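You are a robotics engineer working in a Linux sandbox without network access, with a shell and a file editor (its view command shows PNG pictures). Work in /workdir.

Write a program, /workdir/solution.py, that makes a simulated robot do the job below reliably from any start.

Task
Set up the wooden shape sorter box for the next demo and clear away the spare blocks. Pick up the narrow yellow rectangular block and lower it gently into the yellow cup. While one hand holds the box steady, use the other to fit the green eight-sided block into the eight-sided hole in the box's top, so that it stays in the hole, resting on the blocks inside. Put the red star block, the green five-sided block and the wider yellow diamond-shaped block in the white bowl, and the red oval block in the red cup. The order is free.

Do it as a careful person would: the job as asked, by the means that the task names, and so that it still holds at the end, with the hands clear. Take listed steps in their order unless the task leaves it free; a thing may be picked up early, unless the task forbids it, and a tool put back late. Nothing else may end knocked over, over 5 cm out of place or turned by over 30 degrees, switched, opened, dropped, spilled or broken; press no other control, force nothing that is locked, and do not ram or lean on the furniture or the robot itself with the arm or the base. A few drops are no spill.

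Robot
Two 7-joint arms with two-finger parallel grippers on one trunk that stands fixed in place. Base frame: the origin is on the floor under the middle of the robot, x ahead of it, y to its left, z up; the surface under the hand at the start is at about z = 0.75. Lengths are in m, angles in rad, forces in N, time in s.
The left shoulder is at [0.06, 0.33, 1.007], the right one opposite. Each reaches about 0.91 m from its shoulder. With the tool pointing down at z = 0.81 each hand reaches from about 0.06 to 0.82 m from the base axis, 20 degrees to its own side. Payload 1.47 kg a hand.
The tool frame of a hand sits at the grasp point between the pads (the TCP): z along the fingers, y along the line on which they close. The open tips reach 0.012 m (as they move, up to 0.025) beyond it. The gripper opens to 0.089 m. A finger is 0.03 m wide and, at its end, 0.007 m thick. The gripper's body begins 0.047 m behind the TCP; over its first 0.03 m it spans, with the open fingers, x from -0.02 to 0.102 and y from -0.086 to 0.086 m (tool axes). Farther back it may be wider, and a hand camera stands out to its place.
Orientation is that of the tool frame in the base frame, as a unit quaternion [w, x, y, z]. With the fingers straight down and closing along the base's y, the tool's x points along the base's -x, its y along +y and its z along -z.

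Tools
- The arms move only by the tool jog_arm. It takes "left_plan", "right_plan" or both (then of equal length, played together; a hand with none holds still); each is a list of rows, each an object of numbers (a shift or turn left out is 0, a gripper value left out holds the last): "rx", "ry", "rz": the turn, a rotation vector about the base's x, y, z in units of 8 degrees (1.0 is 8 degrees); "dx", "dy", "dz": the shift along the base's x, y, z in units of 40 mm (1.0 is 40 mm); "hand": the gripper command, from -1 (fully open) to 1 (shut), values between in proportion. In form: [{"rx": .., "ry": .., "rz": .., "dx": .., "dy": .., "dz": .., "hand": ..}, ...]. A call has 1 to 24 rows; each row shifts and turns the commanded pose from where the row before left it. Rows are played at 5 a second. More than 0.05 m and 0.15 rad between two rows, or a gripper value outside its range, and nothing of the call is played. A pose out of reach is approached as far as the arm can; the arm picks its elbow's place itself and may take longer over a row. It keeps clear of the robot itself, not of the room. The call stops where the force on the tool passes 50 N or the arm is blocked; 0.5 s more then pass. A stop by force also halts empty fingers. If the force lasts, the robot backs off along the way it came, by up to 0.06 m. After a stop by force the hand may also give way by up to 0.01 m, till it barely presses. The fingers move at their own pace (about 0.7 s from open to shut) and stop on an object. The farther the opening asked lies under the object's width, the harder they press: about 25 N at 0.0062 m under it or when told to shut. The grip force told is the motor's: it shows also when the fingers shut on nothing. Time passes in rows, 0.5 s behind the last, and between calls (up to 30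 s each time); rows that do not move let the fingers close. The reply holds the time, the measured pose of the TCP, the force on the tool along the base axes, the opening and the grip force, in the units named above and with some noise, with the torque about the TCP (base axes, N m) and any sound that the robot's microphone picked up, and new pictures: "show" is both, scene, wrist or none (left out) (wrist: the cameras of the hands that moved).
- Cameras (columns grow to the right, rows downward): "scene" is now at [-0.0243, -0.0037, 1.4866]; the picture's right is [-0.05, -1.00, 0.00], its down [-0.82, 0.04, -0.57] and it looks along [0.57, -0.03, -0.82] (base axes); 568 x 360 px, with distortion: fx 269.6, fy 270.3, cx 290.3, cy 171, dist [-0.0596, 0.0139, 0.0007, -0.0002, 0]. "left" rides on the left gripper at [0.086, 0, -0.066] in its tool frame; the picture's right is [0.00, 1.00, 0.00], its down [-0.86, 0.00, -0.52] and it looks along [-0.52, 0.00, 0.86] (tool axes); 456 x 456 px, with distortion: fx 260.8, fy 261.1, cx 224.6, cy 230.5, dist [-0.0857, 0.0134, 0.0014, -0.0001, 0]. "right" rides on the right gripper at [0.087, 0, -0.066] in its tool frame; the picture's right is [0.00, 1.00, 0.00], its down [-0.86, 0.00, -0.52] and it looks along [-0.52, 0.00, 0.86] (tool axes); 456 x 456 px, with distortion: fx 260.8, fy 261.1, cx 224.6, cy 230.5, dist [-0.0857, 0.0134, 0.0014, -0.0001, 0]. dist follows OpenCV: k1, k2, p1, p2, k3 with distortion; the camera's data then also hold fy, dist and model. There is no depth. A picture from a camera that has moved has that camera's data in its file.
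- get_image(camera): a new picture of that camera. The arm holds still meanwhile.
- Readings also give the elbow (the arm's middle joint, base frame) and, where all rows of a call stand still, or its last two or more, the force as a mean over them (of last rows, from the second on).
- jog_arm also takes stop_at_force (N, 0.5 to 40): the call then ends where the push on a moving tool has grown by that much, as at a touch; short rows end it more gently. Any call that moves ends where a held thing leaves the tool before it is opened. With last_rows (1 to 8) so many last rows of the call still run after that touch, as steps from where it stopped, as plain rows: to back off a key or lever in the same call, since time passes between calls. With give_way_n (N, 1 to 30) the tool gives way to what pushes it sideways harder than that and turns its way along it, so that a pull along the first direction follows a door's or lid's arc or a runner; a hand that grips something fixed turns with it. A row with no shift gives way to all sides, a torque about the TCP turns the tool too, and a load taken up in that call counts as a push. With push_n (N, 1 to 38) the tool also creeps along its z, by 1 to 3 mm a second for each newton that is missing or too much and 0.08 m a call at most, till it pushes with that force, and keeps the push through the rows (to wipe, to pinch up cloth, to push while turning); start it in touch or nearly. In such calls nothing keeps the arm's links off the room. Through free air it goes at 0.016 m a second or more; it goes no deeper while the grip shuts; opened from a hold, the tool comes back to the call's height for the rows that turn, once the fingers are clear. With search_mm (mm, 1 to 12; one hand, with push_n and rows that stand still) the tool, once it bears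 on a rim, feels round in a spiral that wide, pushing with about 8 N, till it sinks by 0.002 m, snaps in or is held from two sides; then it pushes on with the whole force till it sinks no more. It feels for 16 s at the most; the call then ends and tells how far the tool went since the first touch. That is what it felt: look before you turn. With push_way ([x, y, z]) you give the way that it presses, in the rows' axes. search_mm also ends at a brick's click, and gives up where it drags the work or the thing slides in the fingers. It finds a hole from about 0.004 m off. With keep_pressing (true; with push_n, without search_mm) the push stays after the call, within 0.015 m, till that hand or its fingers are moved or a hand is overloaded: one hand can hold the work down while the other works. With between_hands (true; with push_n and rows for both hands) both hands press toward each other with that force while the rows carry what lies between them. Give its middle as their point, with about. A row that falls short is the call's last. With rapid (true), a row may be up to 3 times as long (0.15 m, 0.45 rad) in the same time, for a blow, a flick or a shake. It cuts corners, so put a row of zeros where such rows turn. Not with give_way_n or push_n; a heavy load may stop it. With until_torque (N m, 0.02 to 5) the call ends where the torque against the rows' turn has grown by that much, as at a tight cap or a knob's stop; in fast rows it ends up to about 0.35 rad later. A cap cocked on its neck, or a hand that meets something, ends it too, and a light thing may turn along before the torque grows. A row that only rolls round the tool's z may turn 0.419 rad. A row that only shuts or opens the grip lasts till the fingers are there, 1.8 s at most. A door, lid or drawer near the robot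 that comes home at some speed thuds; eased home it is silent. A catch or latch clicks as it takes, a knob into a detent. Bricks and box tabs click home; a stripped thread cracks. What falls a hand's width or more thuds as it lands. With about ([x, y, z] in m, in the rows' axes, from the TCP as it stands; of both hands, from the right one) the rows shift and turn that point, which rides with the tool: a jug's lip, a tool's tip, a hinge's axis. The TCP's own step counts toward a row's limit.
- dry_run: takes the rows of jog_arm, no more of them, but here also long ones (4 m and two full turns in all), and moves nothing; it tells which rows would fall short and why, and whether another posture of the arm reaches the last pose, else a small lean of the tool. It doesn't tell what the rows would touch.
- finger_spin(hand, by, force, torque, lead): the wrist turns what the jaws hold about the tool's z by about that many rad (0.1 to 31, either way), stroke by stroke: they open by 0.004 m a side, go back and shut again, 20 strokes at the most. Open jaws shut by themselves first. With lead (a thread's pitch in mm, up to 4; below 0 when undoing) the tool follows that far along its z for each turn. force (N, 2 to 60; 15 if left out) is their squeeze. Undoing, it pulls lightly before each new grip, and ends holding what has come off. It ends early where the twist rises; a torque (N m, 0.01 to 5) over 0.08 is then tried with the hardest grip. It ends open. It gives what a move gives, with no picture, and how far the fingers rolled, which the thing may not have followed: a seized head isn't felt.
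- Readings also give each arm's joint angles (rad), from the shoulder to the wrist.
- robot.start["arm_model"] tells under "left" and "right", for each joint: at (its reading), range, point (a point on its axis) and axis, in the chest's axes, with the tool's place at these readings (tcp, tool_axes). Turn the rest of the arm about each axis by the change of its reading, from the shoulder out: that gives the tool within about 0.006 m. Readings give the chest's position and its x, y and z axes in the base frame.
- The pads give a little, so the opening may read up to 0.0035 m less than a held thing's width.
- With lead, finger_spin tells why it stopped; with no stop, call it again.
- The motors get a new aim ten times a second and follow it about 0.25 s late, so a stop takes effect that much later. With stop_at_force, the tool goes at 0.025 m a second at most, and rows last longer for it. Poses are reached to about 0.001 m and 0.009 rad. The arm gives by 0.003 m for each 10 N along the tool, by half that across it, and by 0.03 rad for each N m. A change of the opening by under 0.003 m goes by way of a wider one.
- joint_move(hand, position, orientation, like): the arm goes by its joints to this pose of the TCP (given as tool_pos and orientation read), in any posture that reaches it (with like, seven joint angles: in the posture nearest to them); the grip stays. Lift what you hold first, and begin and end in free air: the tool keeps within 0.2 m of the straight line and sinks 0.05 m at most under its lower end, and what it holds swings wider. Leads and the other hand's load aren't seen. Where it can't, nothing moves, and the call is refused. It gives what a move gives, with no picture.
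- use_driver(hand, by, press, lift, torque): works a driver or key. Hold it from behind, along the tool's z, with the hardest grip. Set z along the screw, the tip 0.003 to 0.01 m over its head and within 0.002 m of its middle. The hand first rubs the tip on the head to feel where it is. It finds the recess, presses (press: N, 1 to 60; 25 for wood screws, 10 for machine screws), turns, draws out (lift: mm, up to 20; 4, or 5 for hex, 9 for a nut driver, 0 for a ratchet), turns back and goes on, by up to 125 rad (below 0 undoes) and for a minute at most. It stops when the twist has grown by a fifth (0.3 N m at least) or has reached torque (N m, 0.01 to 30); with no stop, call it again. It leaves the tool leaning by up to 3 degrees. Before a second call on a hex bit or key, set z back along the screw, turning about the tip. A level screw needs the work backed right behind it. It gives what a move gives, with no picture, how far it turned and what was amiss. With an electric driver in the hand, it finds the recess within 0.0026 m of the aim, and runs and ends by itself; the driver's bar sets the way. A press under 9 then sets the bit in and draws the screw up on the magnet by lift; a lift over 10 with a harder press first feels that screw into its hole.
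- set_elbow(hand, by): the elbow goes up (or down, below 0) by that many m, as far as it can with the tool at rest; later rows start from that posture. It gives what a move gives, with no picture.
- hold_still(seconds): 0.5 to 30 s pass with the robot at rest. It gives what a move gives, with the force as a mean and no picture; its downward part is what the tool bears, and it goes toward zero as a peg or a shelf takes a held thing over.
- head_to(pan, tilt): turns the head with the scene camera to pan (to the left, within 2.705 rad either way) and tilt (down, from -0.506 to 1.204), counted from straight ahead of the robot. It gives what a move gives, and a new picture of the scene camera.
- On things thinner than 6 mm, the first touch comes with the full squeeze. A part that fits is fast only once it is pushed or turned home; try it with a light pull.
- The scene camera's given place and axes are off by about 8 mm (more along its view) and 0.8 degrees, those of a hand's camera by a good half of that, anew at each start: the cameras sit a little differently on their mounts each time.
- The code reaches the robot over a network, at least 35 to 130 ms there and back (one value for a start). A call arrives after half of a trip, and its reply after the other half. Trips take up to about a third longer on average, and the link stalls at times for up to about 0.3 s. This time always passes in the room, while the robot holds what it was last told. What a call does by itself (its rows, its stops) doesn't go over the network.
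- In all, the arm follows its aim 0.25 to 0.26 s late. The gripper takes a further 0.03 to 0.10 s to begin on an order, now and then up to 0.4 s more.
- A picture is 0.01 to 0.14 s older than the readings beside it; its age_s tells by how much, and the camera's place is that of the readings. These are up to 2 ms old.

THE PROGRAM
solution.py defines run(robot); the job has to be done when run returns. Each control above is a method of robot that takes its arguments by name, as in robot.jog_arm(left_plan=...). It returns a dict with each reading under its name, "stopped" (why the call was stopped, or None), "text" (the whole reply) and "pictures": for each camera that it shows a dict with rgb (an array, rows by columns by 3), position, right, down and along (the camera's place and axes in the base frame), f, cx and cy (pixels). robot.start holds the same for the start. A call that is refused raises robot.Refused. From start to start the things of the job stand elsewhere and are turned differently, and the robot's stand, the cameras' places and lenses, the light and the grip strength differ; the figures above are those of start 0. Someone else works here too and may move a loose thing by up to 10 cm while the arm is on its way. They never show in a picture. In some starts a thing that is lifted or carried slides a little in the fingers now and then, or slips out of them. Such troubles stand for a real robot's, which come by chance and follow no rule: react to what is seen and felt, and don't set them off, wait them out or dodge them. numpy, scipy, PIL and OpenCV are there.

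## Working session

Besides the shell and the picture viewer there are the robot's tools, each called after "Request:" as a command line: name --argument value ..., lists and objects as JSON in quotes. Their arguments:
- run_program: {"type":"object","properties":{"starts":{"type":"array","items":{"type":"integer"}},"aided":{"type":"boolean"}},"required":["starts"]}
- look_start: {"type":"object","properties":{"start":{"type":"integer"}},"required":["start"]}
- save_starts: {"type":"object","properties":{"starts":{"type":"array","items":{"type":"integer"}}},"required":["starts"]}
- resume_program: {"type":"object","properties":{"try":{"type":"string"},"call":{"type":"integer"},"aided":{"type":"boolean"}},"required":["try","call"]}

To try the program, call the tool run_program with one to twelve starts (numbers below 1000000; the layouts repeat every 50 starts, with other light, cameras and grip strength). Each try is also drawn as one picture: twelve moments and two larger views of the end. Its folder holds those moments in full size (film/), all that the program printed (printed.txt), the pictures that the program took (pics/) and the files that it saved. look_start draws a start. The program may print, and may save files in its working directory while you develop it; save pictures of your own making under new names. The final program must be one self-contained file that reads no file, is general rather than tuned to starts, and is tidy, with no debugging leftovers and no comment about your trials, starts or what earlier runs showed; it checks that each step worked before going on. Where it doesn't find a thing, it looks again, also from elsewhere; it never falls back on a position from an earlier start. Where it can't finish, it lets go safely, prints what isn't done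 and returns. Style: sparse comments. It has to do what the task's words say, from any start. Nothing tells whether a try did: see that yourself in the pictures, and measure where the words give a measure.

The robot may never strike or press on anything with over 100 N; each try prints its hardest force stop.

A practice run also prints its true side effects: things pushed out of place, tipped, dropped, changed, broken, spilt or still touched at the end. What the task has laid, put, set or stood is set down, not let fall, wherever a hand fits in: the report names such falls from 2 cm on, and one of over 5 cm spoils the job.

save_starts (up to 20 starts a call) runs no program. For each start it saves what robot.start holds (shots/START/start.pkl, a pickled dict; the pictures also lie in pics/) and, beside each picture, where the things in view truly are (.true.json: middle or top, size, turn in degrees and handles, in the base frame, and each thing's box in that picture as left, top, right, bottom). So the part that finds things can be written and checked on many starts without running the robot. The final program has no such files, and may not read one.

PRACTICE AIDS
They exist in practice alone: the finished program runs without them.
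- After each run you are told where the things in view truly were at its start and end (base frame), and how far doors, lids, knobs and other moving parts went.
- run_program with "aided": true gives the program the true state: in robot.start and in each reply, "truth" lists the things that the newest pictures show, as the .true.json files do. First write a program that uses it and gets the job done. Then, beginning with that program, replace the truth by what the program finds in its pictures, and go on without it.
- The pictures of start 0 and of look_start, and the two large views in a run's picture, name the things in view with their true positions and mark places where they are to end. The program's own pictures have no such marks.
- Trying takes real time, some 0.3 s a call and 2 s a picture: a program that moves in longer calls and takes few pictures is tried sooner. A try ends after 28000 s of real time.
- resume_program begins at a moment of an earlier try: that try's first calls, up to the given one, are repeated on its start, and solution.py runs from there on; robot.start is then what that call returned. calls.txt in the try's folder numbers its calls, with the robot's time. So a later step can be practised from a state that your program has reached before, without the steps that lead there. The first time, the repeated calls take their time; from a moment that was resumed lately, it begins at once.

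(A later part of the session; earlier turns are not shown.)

View /tmp/s.png

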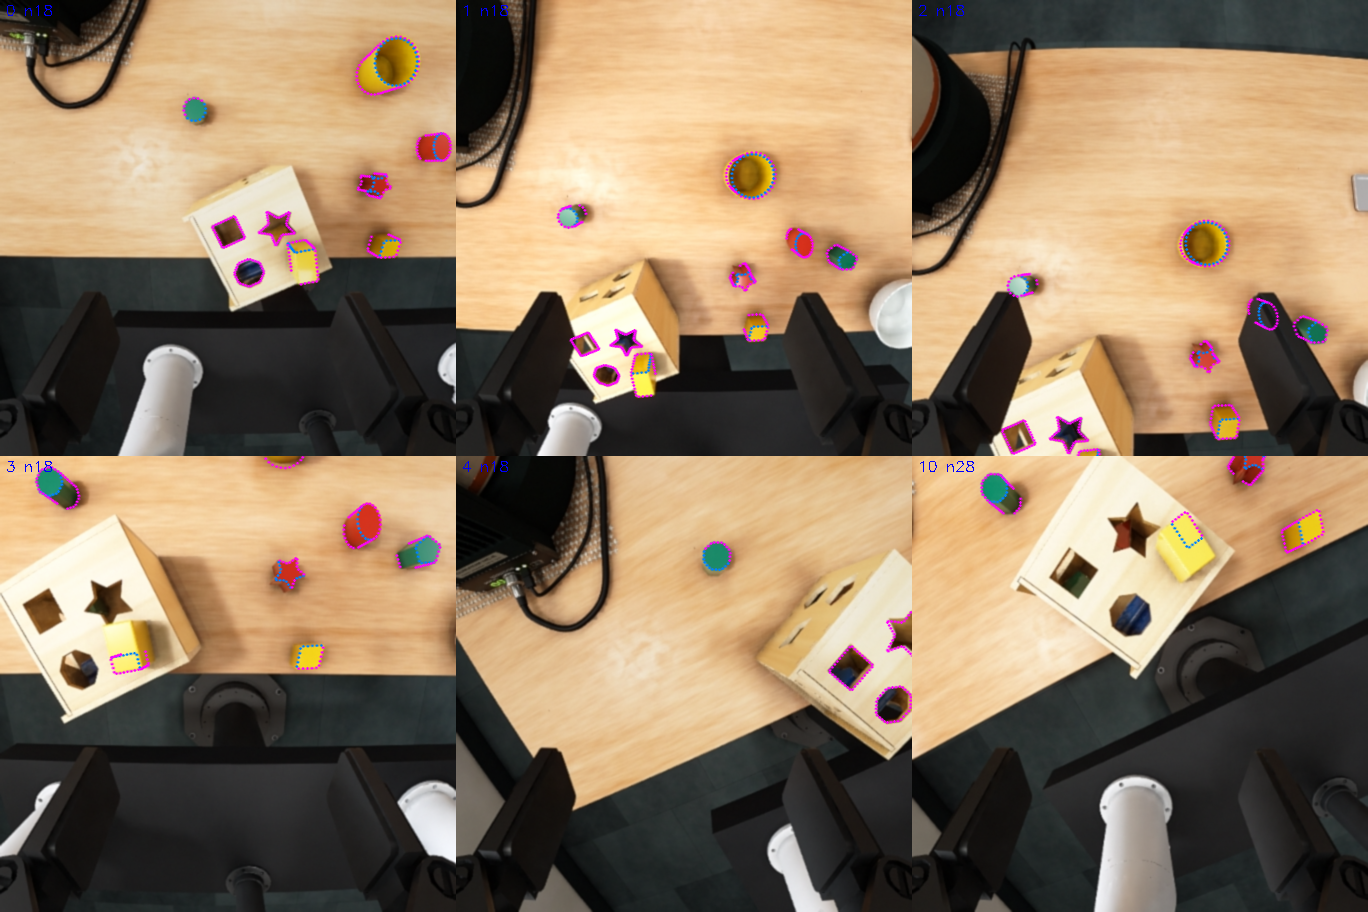

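```bash
cd /workdir && ls && wc -l src/*.py && cat src/a_head.py src/b_models.py
```

```text
build.sh
dev
pics
runs
shots
solution.py
src
start0
   68 src/a_head.py
  130 src/b_models.py
  338 src/c_vision.py
  155 src/d_world.py
  249 src/e_arm.py
  237 src/f_plan.py
  360 src/g_job.py
 1537 total
"""Shape sorter job: clear the spare blocks into the cups and the bowl, and seat the octagon in its hole."""
import contextlib
import copy
import itertools

import cv2
import numpy as np
from scipy.ndimage import map_coordinates
from scipy.spatial.transform import Rotation

TABLE = 0.75
UP = np.array([0.0, 0.0, 1.0])


def turn(vectors):
    vectors = np.array(vectors, float)
    return Rotation.from_rotvec(vectors.reshape(-1, 3)).as_matrix().reshape(vectors.shape + (3,))


def about_z(angle):
    return turn(np.multiply.outer(angle, UP))


def wrap(angle, period=2 * np.pi):
    return (angle + period / 2) % period - period / 2


def heading(angle):
    return np.stack([np.cos(angle), np.sin(angle)], -1)


def bearing(vectors):
    return np.arctan2(vectors[..., 1], vectors[..., 0])


def norm(vectors):
    return np.linalg.norm(vectors, axis=-1)


def unit(vectors):
    return vectors / np.maximum(norm(vectors), 1e-9)[..., None]


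def dot(a, b):
    return (a * b).sum(-1)


def excess(value, limit, scale):
    """A cost that is nothing up to the limit and one at scale beyond it."""
    return np.maximum((value - limit) / scale, 0) ** 2


def at_height(points, z):
    points = np.asarray(points, float)
    return np.concatenate([points[..., :2], np.full(points.shape[:-1] + (1,), z)], -1)


def ring(count, radii, phase=0.0):
    return heading(phase + np.arange(count) * 2 * np.pi / count) * np.resize(radii, count)[:, None]


def along_lines(starts, ends, spacing):
    """Evenly spaced points on line segments, with each one's direction and segment."""
    counts = np.maximum(1, np.round(norm(ends - starts) / spacing)).astype(int)
    which = np.repeat(np.arange(len(starts)), counts)
    share = np.concatenate([(np.arange(n) + 0.5) / n for n in counts])
    ways = (ends - starts)[which]
    return starts[which] + share[:, None] * ways, unit(ways), which


# ---------------------------------------------------------------- the things

class Shape:
    """A prism or cone about its own z.

    grips: the directions in which the pads close on it; faces: the sides that it can lie on;
    cavity: the radii and heights of a vessel's inside."""

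    def __init__(self, colour, outline, period=0.0, grips=(), faces=(0,), height=0.04, taper=1.0, cavity=None):
        self.colour, self.outline, self.period, self.height, self.cavity = colour, outline, period, height, cavity
        self.radius = norm(outline).max()
        self.grips = np.r_[at_height(heading(np.array(grips, float)), 0), [UP]]
        self.top, self.foot = at_height(outline, height / 2), at_height(outline * taper, -height / 2)
        self.corners = np.r_[self.top, self.foot]
        self.next = np.roll(np.arange(len(outline)), -1)
        self.sides = unit(np.cross(self.foot - self.top, self.top[self.next] - self.top))
        self.convex = cv2.isContourConvex(outline.astype(np.float32))
        downs = [self.sides[face] if self.convex else self.sides[face] + self.sides[face + 1] for face in faces]
        self.lying = [turn([0, np.pi / 2, 0]) @ about_z(-bearing(down)) for down in downs]

    def edges(self, eye, spacing):
        """Points, directions and silhouette flags of the edges that are seen from eye (own frame).

        A block's sides mirror the room at a glancing angle, and the bowl's outside takes on the table's colour."""
        facing, glancing = dot(unit(eye - self.top), self.sides), 0.0 if self.cavity else 0.33
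        side, lines = facing > 0, []
        for loop, sign in ((self.top, 1), (self.foot, -1)):
            faced = sign * eye[2] > self.height / 2
            for i in np.flatnonzero((facing > glancing) | faced):
                lines.append((*(loop[i], loop[self.next[i]])[::sign if faced else -sign], side[i] != faced))
        for i in np.flatnonzero((side != np.roll(side, 1)) & (facing.max() > glancing)):
            lines.append((*(self.top[i], self.foot[i])[::1 if side[i] else -1], True))
        if self.colour == "white":
            lines = [(a, b, True) for a, b in zip(self.top, self.top[self.next])]
        elif self.cavity:
            lip = at_height(unit(self.outline) * self.cavity[0][-1], self.height / 2)
            lines = [line for line in lines if line[2]] + [(a, b, False) for a, b in zip(lip, lip[self.next])]
        starts, ends, outer = map(np.array, zip(*lines))
        points, ways, which = along_lines(starts, ends, spacing)
        outer = outer[which]
        if self.convex:
            return points, ways, outer
        toward = unit(eye - points)
        seen = ~self.contains(points[:, None] + np.arange(0.003, 0.05, 0.004)[:, None] * toward[:, None]).any(1)
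        beside = points + 0.0015 * np.cross(ways, toward)
        outer &= ~self.contains(beside[:, None] - np.arange(0, 0.06, 0.003)[:, None] * toward[:, None]).any(1)
        return points[seen], ways[seen], outer[seen]

    def contains(self, points):
        count = len(self.outline)
        i = np.floor((bearing(points) - bearing(self.outline[0])) / (2 * np.pi) * count).astype(int) % count
        return (dot(points - self.top[i], self.sides[i]) < 0) & (np.abs(points[..., 2]) < self.height / 2)


SQUARE = ring(4, np.sqrt(2), np.pi / 4)
QUARTER, FIFTH, EIGHTH = np.pi / 2, 2 * np.pi / 5, np.pi / 4
SHAPES = {
    "box": Shape("wood", SQUARE * [0.071, 0.07], height=0.143),
    "bowl": Shape("white", ring(40, 0.069), height=0.056, taper=0.55,
                  cavity=([0.028, 0.04, 0.05, 0.059, 0.066], [0.007, 0.011, 0.019, 0.032, 0.056])),
    "yellow cup": Shape("yellow", ring(32, 0.035), height=0.059, taper=0.88, cavity=([0.028, 0.0325], [0.004, 0.059])),
    "red cup": Shape("red", ring(32, 0.0398), height=0.062, taper=0.89, cavity=([0.032, 0.0372], [0.004, 0.062])),
    "rectangle": Shape("yellow", SQUARE * [0.0115, 0.0185], np.pi, [0, QUARTER], faces=(0, 1)),
    "oval": Shape("red", ring(24, 1, -np.pi / 24) * [0.015, 0.022], np.pi, [0, QUARTER]),
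    "diamond": Shape("yellow", ring(4, [0.0238, 0.0195]), np.pi, [0.884, -0.884], faces=(0, 1)),
    "star": Shape("red", ring(10, [0.0206, 0.0108], QUARTER), FIFTH, QUARTER + np.arange(5) * FIFTH),
    "pentagon": Shape("green", ring(5, 0.0189, QUARTER), FIFTH, QUARTER + np.arange(5) * FIFTH),
    "octagon": Shape("green", ring(8, 0.0175, EIGHTH / 2), EIGHTH, np.arange(4) * EIGHTH),
}
GOALS = {"rectangle": "yellow cup", "oval": "red cup", "diamond": "bowl", "star": "bowl", "pentagon": "bowl",
         "octagon": "box"}
CUPS = ("yellow cup", "red cup")
VESSELS = ("bowl", *CUPS)
BOX_TOP = TABLE + SHAPES["box"].height
SEAT = BOX_TOP - 0.036  # the top of the blocks under the eight-sided hole
HOLE = np.array([-0.0279, -0.0315])
HOLES = [ring(8, 0.0194, EIGHTH / 2) + HOLE, SQUARE * 0.0154 + [-0.029, 0.0291],
         ring(10, [0.0243, 0.0115], 0.481) + [0.0282, 0.0092]]


class Thing:
    """A shape at a pose; score tells how well it matched its picture, spread how far off it may be."""

    def __init__(self, name, centre, axes=np.eye(3), score=0.0, spread=0.003):
        self.name, self.shape = name, SHAPES[name]
        self.centre, self.axes, self.score, self.spread = np.array(centre, float), axes, score, spread
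        self.corners = self.to_base(self.shape.corners)
        self.bottom, self.top = self.corners[:, 2].min(), self.corners[:, 2].max()

    @classmethod
    def resting(cls, name, place, axes=np.eye(3), level=TABLE, score=0.0):
        return cls(name, at_height(place, level - (SHAPES[name].corners @ axes[2]).min()), axes, score)

    @property
    def sure(self):
        return self.score > (0.55 if self.name == "box" else 0.68 if self.name in VESSELS else 0.33)

    @property
    def upright(self):
        return abs(self.axes[2, 2]) > 0.8

    def to_base(self, points):
        return points @ self.axes.T + self.centre

    def to_own(self, points):
        return (points - self.centre) @ self.axes

    def moved(self, shift, spin=(0, 0, 0)):
        return Thing(self.name, self.centre + shift, turn(spin) @ self.axes, self.score, self.spread)

    def beside(self, points):
        """How far points lie outside this thing's footprint."""
        ways = ring(16, 1, bearing(self.axes[:, 0 if self.upright else 2]))
        return (points[..., :2] @ ways.T - (self.corners[:, :2] @ ways.T).max(0)).max(-1)

    def floor(self, points):
        """The height at which this thing bears something at points."""
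        if self.shape.cavity:
            return TABLE + np.interp(norm(points[..., :2] - self.centre[:2]), *self.shape.cavity)
        return self.top

    def room(self, points, entered=False):
        """How far points are from this thing, taken as a column; an entered vessel is hollow."""
        side, above = self.beside(points), points[..., 2] - self.top
        if self.shape.cavity:
            inner = np.interp(points[..., 2] - TABLE, *self.shape.cavity[::-1])
            side = np.where(entered, np.maximum(inner - norm(points[..., :2] - self.centre[:2]), side - 0.03), side)
        return np.where((side > 0) & (above > 0), np.hypot(side, above), np.maximum(side, above))
```

```bash
cd /workdir && cat src/c_vision.py
```

```text
# ---------------------------------------------------------------- seeing

CELL = 0.003
GRID = np.stack(np.meshgrid(np.arange(0.15, 1.0, CELL), np.arange(-0.66, 0.6, CELL), indexing="ij"), -1)
ON_LEVEL = np.diag([0.004, 0.004, 0, 0, 0, 0.15])[[0, 1, 5]]
TILTING = np.diag([0.004, 0.004, 0.002, 0.1, 0.1, 0.15])
HOLE_EDGES = along_lines(*(at_height(np.concatenate([np.roll(hole, step, 0) for hole in HOLES]), (BOX_TOP - TABLE) / 2)
                           for step in (1, 0)), 0.0035)[:2]


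def disc(radius):
    size = 2 * int(round(radius)) + 1
    return cv2.getStructuringElement(cv2.MORPH_ELLIPSE, (size, size))


def sample(image, pixels):
    return map_coordinates(image, [pixels[..., 1], pixels[..., 0]], order=1, mode="nearest")


def pixel_at(image, pixels):
    index = (pixels + 0.5).astype(int)
    return image[index[..., 1].clip(0, image.shape[0] - 1), index[..., 0].clip(0, image.shape[1] - 1)]


def mean_under(image, kernel):
    return cv2.filter2D(image, -1, kernel.astype(np.float32) / kernel.sum(), borderType=cv2.BORDER_CONSTANT)


def shifts_within(reach, step):
    line = np.arange(-np.ceil(reach / step), np.ceil(reach / step) + 1) * step
    return np.stack(np.meshgrid(line, line), -1).reshape(-1, 1, 2)


def best_of(things):
    return max(things, key=lambda thing: thing.score, default=None)


def camera_pose(picture):
    return np.array(picture["position"], float), np.array([picture[key] for key in ("right", "down", "along")]).T


class Camera:
    """A lens at a pose; mount corrects that pose (shift and turn, in the camera's own axes)."""

    def __init__(self, lens, origin, axes, mount):
        self.origin, self.axes = origin + axes @ mount[:3], axes @ turn(mount[3:])
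        self.focal, self.middle = np.array([lens["f"], lens["fy"]]), np.array([lens["cx"], lens["cy"]])
        self.dist = np.array(lens["dist"], float)

    def project(self, points):
        local = (points - self.origin) @ self.axes
        x, y = np.moveaxis(np.clip(local[..., :2] / np.maximum(local[..., 2:], 1e-3), -2, 2), -1, 0)
        k1, k2, p1, p2, k3 = self.dist
        r = x * x + y * y
        gain = 1 + r * (k1 + r * (k2 + r * k3))
        bent = [x * gain + 2 * p1 * x * y + p2 * (r + 2 * x * x), y * gain + p1 * (r + 2 * y * y) + 2 * p2 * x * y]
        return np.stack(bent, -1) * self.focal + self.middle

    def project_edges(self, points, ways):
        """Pixels, and the normals that point out of an outline that runs anticlockwise as seen."""
        pixels = self.project(points)
        return pixels, unit(self.project(points + 1e-3 * ways) - pixels)[..., ::-1] * [-1, 1]

    def on_level(self, pixel, z):
        flat = cv2.undistortPoints(((pixel - self.middle) / self.focal).reshape(1, 1, 2), np.eye(3), self.dist)
        ray = self.axes @ np.r_[flat[0, 0], 1]
        return self.origin + ray * (z - self.origin[2]) / min(ray[2], -1e-3)

    def scale(self, point):
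        """Pixels to the metre at a point."""
        return self.focal[0] / max((point - self.origin) @ self.axes[:, 2], 0.05)

    def spread(self, point):
        return 0.02 * norm(point - self.origin)


class View(Camera):
    """A picture with its colour masks; blind marks what the hands and nearer things hide."""

    def __init__(self, picture, mount, hand_parts=()):
        super().__init__(picture, *camera_pose(picture), mount)
        self.rgb = cv2.GaussianBlur(picture["rgb"].astype(np.float32), (0, 0), 0.6)
        self.light = self.rgb[..., :2].mean(2)
        self.blind = self.hands = self.silhouette(hand_parts, 3)
        self.level = 0.0
        hue, sat, val = cv2.split(cv2.cvtColor(self.rgb / 255, cv2.COLOR_RGB2HSV))
        hue = (hue + 20) % 360 - 20
        beyond_wood = sat > np.interp(hue, [26, 29, 35, 41, 50, 58], [1.1, 0.9, 0.74, 0.6, 0.5, 0.38])
        masks = {
            "red": (hue < 16) & (sat > np.interp(val, [0.3, 0.8], [0.55, 0.2])) & (val > 0.15),
            "yellow": (hue < 64) & beyond_wood & (val > 0.2),
            "green": ((hue > np.where(val < 0.6, 55, 72)) & (hue < 176) & (val > 0.1)
                      & (sat > np.interp(val, [0.25, 0.6], [0.4, 0.15]))),
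            "white": (sat < 0.17) & (val > 0.45),
        }
        self.masks = {colour: mask.astype(np.float32) for colour, mask in masks.items()}
        gx, gy = (cv2.Sobel(self.rgb, -1, dx, 1 - dx, scale=1 / 8) for dx in (1, 0))
        self.tensor = np.dstack([dot(gx, gx), dot(gx, gy), dot(gy, gy)])

    def silhouette(self, bodies, grow=0):
        """The mask of convex bodies, each given by its corners."""
        mask = np.zeros(self.light.shape, np.uint8)
        for corners in bodies:
            if ((corners - self.origin) @ self.axes[:, 2]).min() > 0.005:
                cv2.fillConvexPoly(mask, cv2.convexHull(np.round(self.project(corners)).astype(np.int32)), 1)
        return cv2.dilate(mask, disc(grow)) > 0

    def hide(self, things):
        self.blind = self.hands | self.silhouette([thing.corners for thing in things], 2)

    def into(self, holder):
        """This view as it looks into a vessel or onto the box, where only the upper part of a block shows."""
        view = copy.copy(self)
        view.blind, view.level = self.hands, BOX_TOP
        view.masks = {**self.masks, holder.shape.colour: 0 * self.light}
        if holder.name in VESSELS:
            view.blind = self.hands | ~self.silhouette([holder.to_base(holder.shape.top * [0.88, 0.88, 1])])
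            view.level = TABLE + 0.015
        return view

    def shows(self, pixels):
        inside = ((pixels > 3) & (pixels < np.array(self.blind.shape[::-1]) - 4)).all(-1)
        return inside & ~pixel_at(self.blind, pixels)

    def edges_of(self, thing):
        if thing.name == "box":
            return (*HOLE_EDGES, None)
        edges = thing.shape.edges(thing.to_own(self.origin), max(0.002, 4 / self.scale(thing.centre)))
        above = thing.to_base(edges[0])[:, 2] > min(self.level, thing.top - 0.003)
        return tuple(part[above] for part in edges)

    def trace(self, thing, edges):
        return self.project_edges(thing.to_base(edges[0]), edges[1] @ thing.axes.T)

    def shown(self, thing):
        """The share of a thing's outline that this view would show; a glancing view counts for nothing."""
        if unit(self.origin - at_height(thing.centre, thing.top))[2] < 0.3:
            return 0.0
        return self.shows(self.trace(thing, self.edges_of(thing))[0]).mean()

    def filled(self, thing):
        """The share of a thing's place in the picture that has its colour."""
        place = self.silhouette([thing.corners]) & ~self.blind
        return (self.masks.get(thing.shape.colour, 0) * place).sum() / max(place.sum(), 1)

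    def from_above(self, image, z):
        pixels = self.project(at_height(GRID, z)).astype(np.float32)
        return cv2.remap(image * ~self.blind, pixels[..., 0], pixels[..., 1], cv2.INTER_LINEAR)

    def change_across(self, pixels, normals):
        """The squared change of colour across the normals, and in all."""
        xx, xy, yy = np.moveaxis(pixel_at(self.tensor, pixels), -1, 0)
        nx, ny = normals[..., 0], normals[..., 1]
        return xx * nx * nx + 2 * xy * nx * ny + yy * ny * ny, xx + yy

    def rate(self, pixels, normals, outer, colour, edginess, for_colour):
        """The mean over an outline of edginess, plus for_colour where its colour is inside and not outside."""
        inside, outside = (pixel_at(self.masks[colour], pixels + step * normals) for step in (-2.5, 2.5))
        value = edginess + for_colour * np.where(outer, inside - 2 * outside, inside)
        weight = np.where(outer, 1.0, 0.6)
        seen = weight * self.shows(pixels)
        return dot(value, seen) / np.maximum(seen.sum(-1), 0.35 * weight.sum())

    def agreement(self, pixels, normals, outer, colour):
        """A lenient score for an outline, or a batch of them."""
        across, total = self.change_across(pixels, normals)
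        strength = np.sqrt(np.maximum(2 * across - total, 0))
        return self.rate(pixels, normals, outer, colour, strength / (strength + 8), 0.25)

    def likeness(self, pixels, normals, outer, colour):
        """A strict score, which tells like shapes apart."""
        across, total = self.change_across(pixels, normals)
        offsets, strength = nearest_edges(self.rgb, pixels, normals, 2)
        edginess = np.exp(-offsets ** 2) * (across / (total + 2)) ** 6 * strength / (strength + 10)
        return self.rate(pixels, normals, outer, colour, edginess, 0.15)


def nearest_edges(image, pixels, normals, reach):
    """The clearest edge within reach along each normal: its offset and strength. In grey, rising edges only."""
    offsets = np.arange(-reach - 1, reach + 1.01, 0.5)
    lines = pixels[:, None] + offsets[:, None] * normals[:, None]
    aside = (normals[:, ::-1] * [1, -1])[:, None]
    planes = np.moveaxis(np.atleast_3d(image), -1, 0)
    profile = np.stack([sum(sample(plane, lines + k * aside) for k in (-1, 0, 1)) / 3 for plane in planes], -1)
    step = profile[:, 3:] - profile[:, :-3]
    step = step[..., 0] if image.ndim == 2 else norm(step)
    offsets = offsets[:-3] + 0.75
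    best = np.clip((step * np.exp(-0.5 * (offsets / reach) ** 2)).argmax(1), 1, len(offsets) - 2)
    a, b, c = (step[np.arange(len(step)), best + k] for k in (-1, 0, 1))
    return offsets[best] + 0.5 * np.clip(0.5 * (a - c) / np.minimum(a - 2 * b + c, -1e-6), -1, 1), b


def lock_on(image, shows, model, freedoms, reaches, start=0.0):
    """The shift and turn x that lay model(x) -> (pixels, normals) on the picture's edges, and the share that fits.

    Each row of freedoms is a likely shift and turn."""
    x = np.zeros(len(freedoms)) + start
    for reach in reaches:
        pixels, normals = model(x @ freedoms)
        offsets, strength = nearest_edges(image, pixels, normals, reach)
        seen = shows(pixels)
        weight = seen * np.clip(strength / 24, 0, 1) * (strength > 8)
        slopes = np.stack([dot(model(x @ freedoms + step / 100)[0] - pixels, normals) * 100 for step in freedoms], 1)
        change, miss = np.zeros(len(x)), offsets
        for _ in range(6):
            weighted = slopes.T * (weight / (1 + (miss / (0.35 * reach)) ** 2))
            change = np.linalg.solve(weighted @ slopes + np.eye(len(x)), weighted @ offsets - x)
            miss = offsets - slopes @ change
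        x = x + change
    return x @ freedoms, np.sum((weight > 0) & (np.abs(miss) < 1)) / max(seen.sum(), 0.25 * len(seen))


def rising_shift(image, shows, pixels, normals, reach):
    """The shift in pixels that lays an outline best on edges from dark to light."""
    shifts = shifts_within(reach, 1.5)
    inside, outside = (pixel_at(image, pixels + shifts + step * normals) for step in (-1.5, 1.5))
    return shifts[dot(np.clip(outside - inside, -40, 40), shows(pixels + shifts)).argmax(), 0]


def slide(view, thing, reach):
    """The thing, shifted on its level by up to reach to where its outline agrees best with the picture."""
    edges = view.edges_of(thing)
    pixels, normals = view.trace(thing, edges)
    anchor = at_height(thing.centre, BOX_TOP) if thing.name == "box" else thing.centre
    reach *= view.scale(anchor)
    if thing.name == "box":
        shift, score = rising_shift(view.light, view.shows, pixels, normals, reach), 0.0
    else:
        shifts = shifts_within(reach, np.clip(reach / 6, 1, 3))
        scores = view.agreement(pixels + shifts, normals, edges[2], thing.shape.colour)
        shift, score = shifts[scores.argmax(), 0], scores.max()
    return Thing(thing.name, thing.centre + view.on_level(view.project(anchor) + shift, anchor[2]) - anchor,
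                 thing.axes, score)


def refine(view, thing, freedoms=ON_LEVEL):
    """The thing, fitted to the picture's edges and scored; the box goes by the holes in its top."""
    image = view.light if thing.name == "box" else view.rgb
    if thing.name in VESSELS:
        freedoms = freedoms[:2]
    for reaches in ((4, 3), (2, 1.5)):
        edges = view.edges_of(thing)
        x, share = lock_on(image, view.shows, lambda x: view.trace(thing.moved(x[:3], x[3:]), edges), freedoms, reaches)
        thing = thing.moved(x[:3], x[3:])
    if thing.name == "box":
        thing.score = share
    else:
        rate = view.agreement if thing.name in VESSELS else view.likeness
        thing.score = rate(*view.trace(thing, edges), edges[2], thing.shape.colour)
    thing.spread = view.spread(thing.centre)
    return thing


def fit_block(view, name, place, level, freedoms=ON_LEVEL):
    """The block as it best explains what is seen near a place, standing or else lying."""
    shape, fits = SHAPES[name], []
    for lying, rest in enumerate([np.eye(3)] + shape.lying):
        period = np.pi if lying else shape.period
        yaws = np.linspace(0, period, int(np.ceil(period / 0.16)), endpoint=False)
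        tries = [slide(view, Thing.resting(name, place, about_z(yaw) @ rest, level), 0.014) for yaw in yaws]
        for thing in sorted(tries, key=lambda t: -t.score)[:2 if lying else 3]:
            fits.append(refine(view, thing, freedoms))
            fits[-1].score -= 0.04 * bool(lying)
        if best_of(fits).score > 0.6:
            break
    return best_of(fits)


def fit_held(view, block, tool):
    """A held block, which may have slid or swung between the pads since it was last seen."""
    x, y, z = tool.T
    freedoms = np.array([[*0.002 * x, 0, 0, 0], [*0.002 * z, 0, 0, 0], [*0.0005 * y, 0, 0, 0],
                         [0, 0, 0, *0.03 * y], [0, 0, 0, *0.03 * z], [0, 0, 0, *0.01 * x]])
    shifts = (shifts_within(0.012, 0.0015) + [0, 0.004]) @ np.array([x, z])
    tries = []
    for swing in np.linspace(-0.6, 0.6, 13):
        swung = block.moved(0, swing * y)
        points, ways, outer = view.edges_of(swung)
        outlines = view.project_edges(swung.to_base(points) + shifts, ways @ swung.axes.T)
        scores = view.agreement(*outlines, outer, block.shape.colour)
        tries.append(Thing(block.name, swung.centre + shifts[scores.argmax(), 0], swung.axes, scores.max()))
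    kept = refine(view, block, freedoms)
    slid = best_of(refine(view, thing, freedoms) for thing in sorted(tries, key=lambda t: -t.score)[:3])
    return slid if slid.score > kept.score + 0.04 else kept


def find_vessel(view, name):
    """The likeliest cup or bowl in the picture."""
    shape = SHAPES[name]
    rim, foot = (view.from_above(view.masks[shape.colour], TABLE + z) for z in (shape.height, 0.01))
    around = disc((shape.radius + 0.016) / CELL)
    cv2.circle(around, (len(around) // 2,) * 2, int((shape.radius + 0.006) / CELL), 0, -1)
    fill = (0.6 * mean_under(rim, disc(0.8 * shape.radius / CELL)) - 0.5 * mean_under(rim, around)
            + 0.4 * mean_under(foot, disc(0.8 * norm(shape.foot[0, :2]) / CELL)))
    fill[np.abs(GRID[..., 1]) > 0.6] = 0
    fits = []
    while fill.max() > 0.3 and len(fits) < 3:
        place = GRID[np.unravel_index(fill.argmax(), fill.shape)]
        fill[norm(GRID - place) < shape.radius] = 0
        fits.append(refine(view, slide(view, Thing.resting(name, place), 0.014)))
    return best_of(fit for fit in fits if view.shown(fit) > 0.6)


def find_box(view):
    """The likeliest box in the picture, by the holes in its top."""
    top = view.from_above(view.rgb[..., 1:].mean(2), BOX_TOP)
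    plate = cv2.morphologyEx(top, cv2.MORPH_CLOSE, disc(0.024 / CELL))
    dark = np.clip((plate - top) / (0.35 * plate + 1), 0, 1) * (plate > 110)
    half = int(0.09 / CELL)

    def stencil(polygons, yaw):
        image = np.zeros((2 * half + 1,) * 2, np.uint8)
        for polygon in polygons:
            cells = (polygon @ about_z(yaw)[:2, :2].T / CELL + half)[:, ::-1]
            cv2.fillPoly(image, [np.round(cells * 16).astype(np.int32)], 1, shift=4)
        return image

    tries = []
    for yaw in np.arange(0, 2 * np.pi, np.pi / 24):
        holes = stencil(HOLES, yaw)
        wood = stencil([SQUARE * 0.062], yaw) & (1 - holes)
        score = mean_under(dark, holes) - mean_under(np.maximum(dark, top < 80), wood)
        tries.append(Thing.resting("box", GRID[np.unravel_index(score.argmax(), score.shape)], about_z(yaw),
                                   score=score.max()))
    tries = [box for box in sorted(tries, key=lambda t: -t.score)[:6] if box.score > 0.15]
    fits = [refine(view, slide(view, box, 0.008)) for box in tries]
    return best_of(fit for fit in fits if view.shown(fit) > 0.7)


def find_patches(mask):
    """The middle pixel and the area of each patch in a mask."""
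    mask = cv2.morphologyEx(mask.astype(np.uint8), cv2.MORPH_CLOSE, disc(1))
    mask = cv2.morphologyEx(mask, cv2.MORPH_OPEN, disc(1))
    contours = cv2.findContours(mask, cv2.RETR_EXTERNAL, cv2.CHAIN_APPROX_NONE)[0]
    moments = [cv2.moments(cv2.convexHull(contour)) for contour in contours]
    return [(np.array([m["m10"], m["m01"]]) / m["m00"], m["m00"]) for m in moments if m["m00"] > 12]
```

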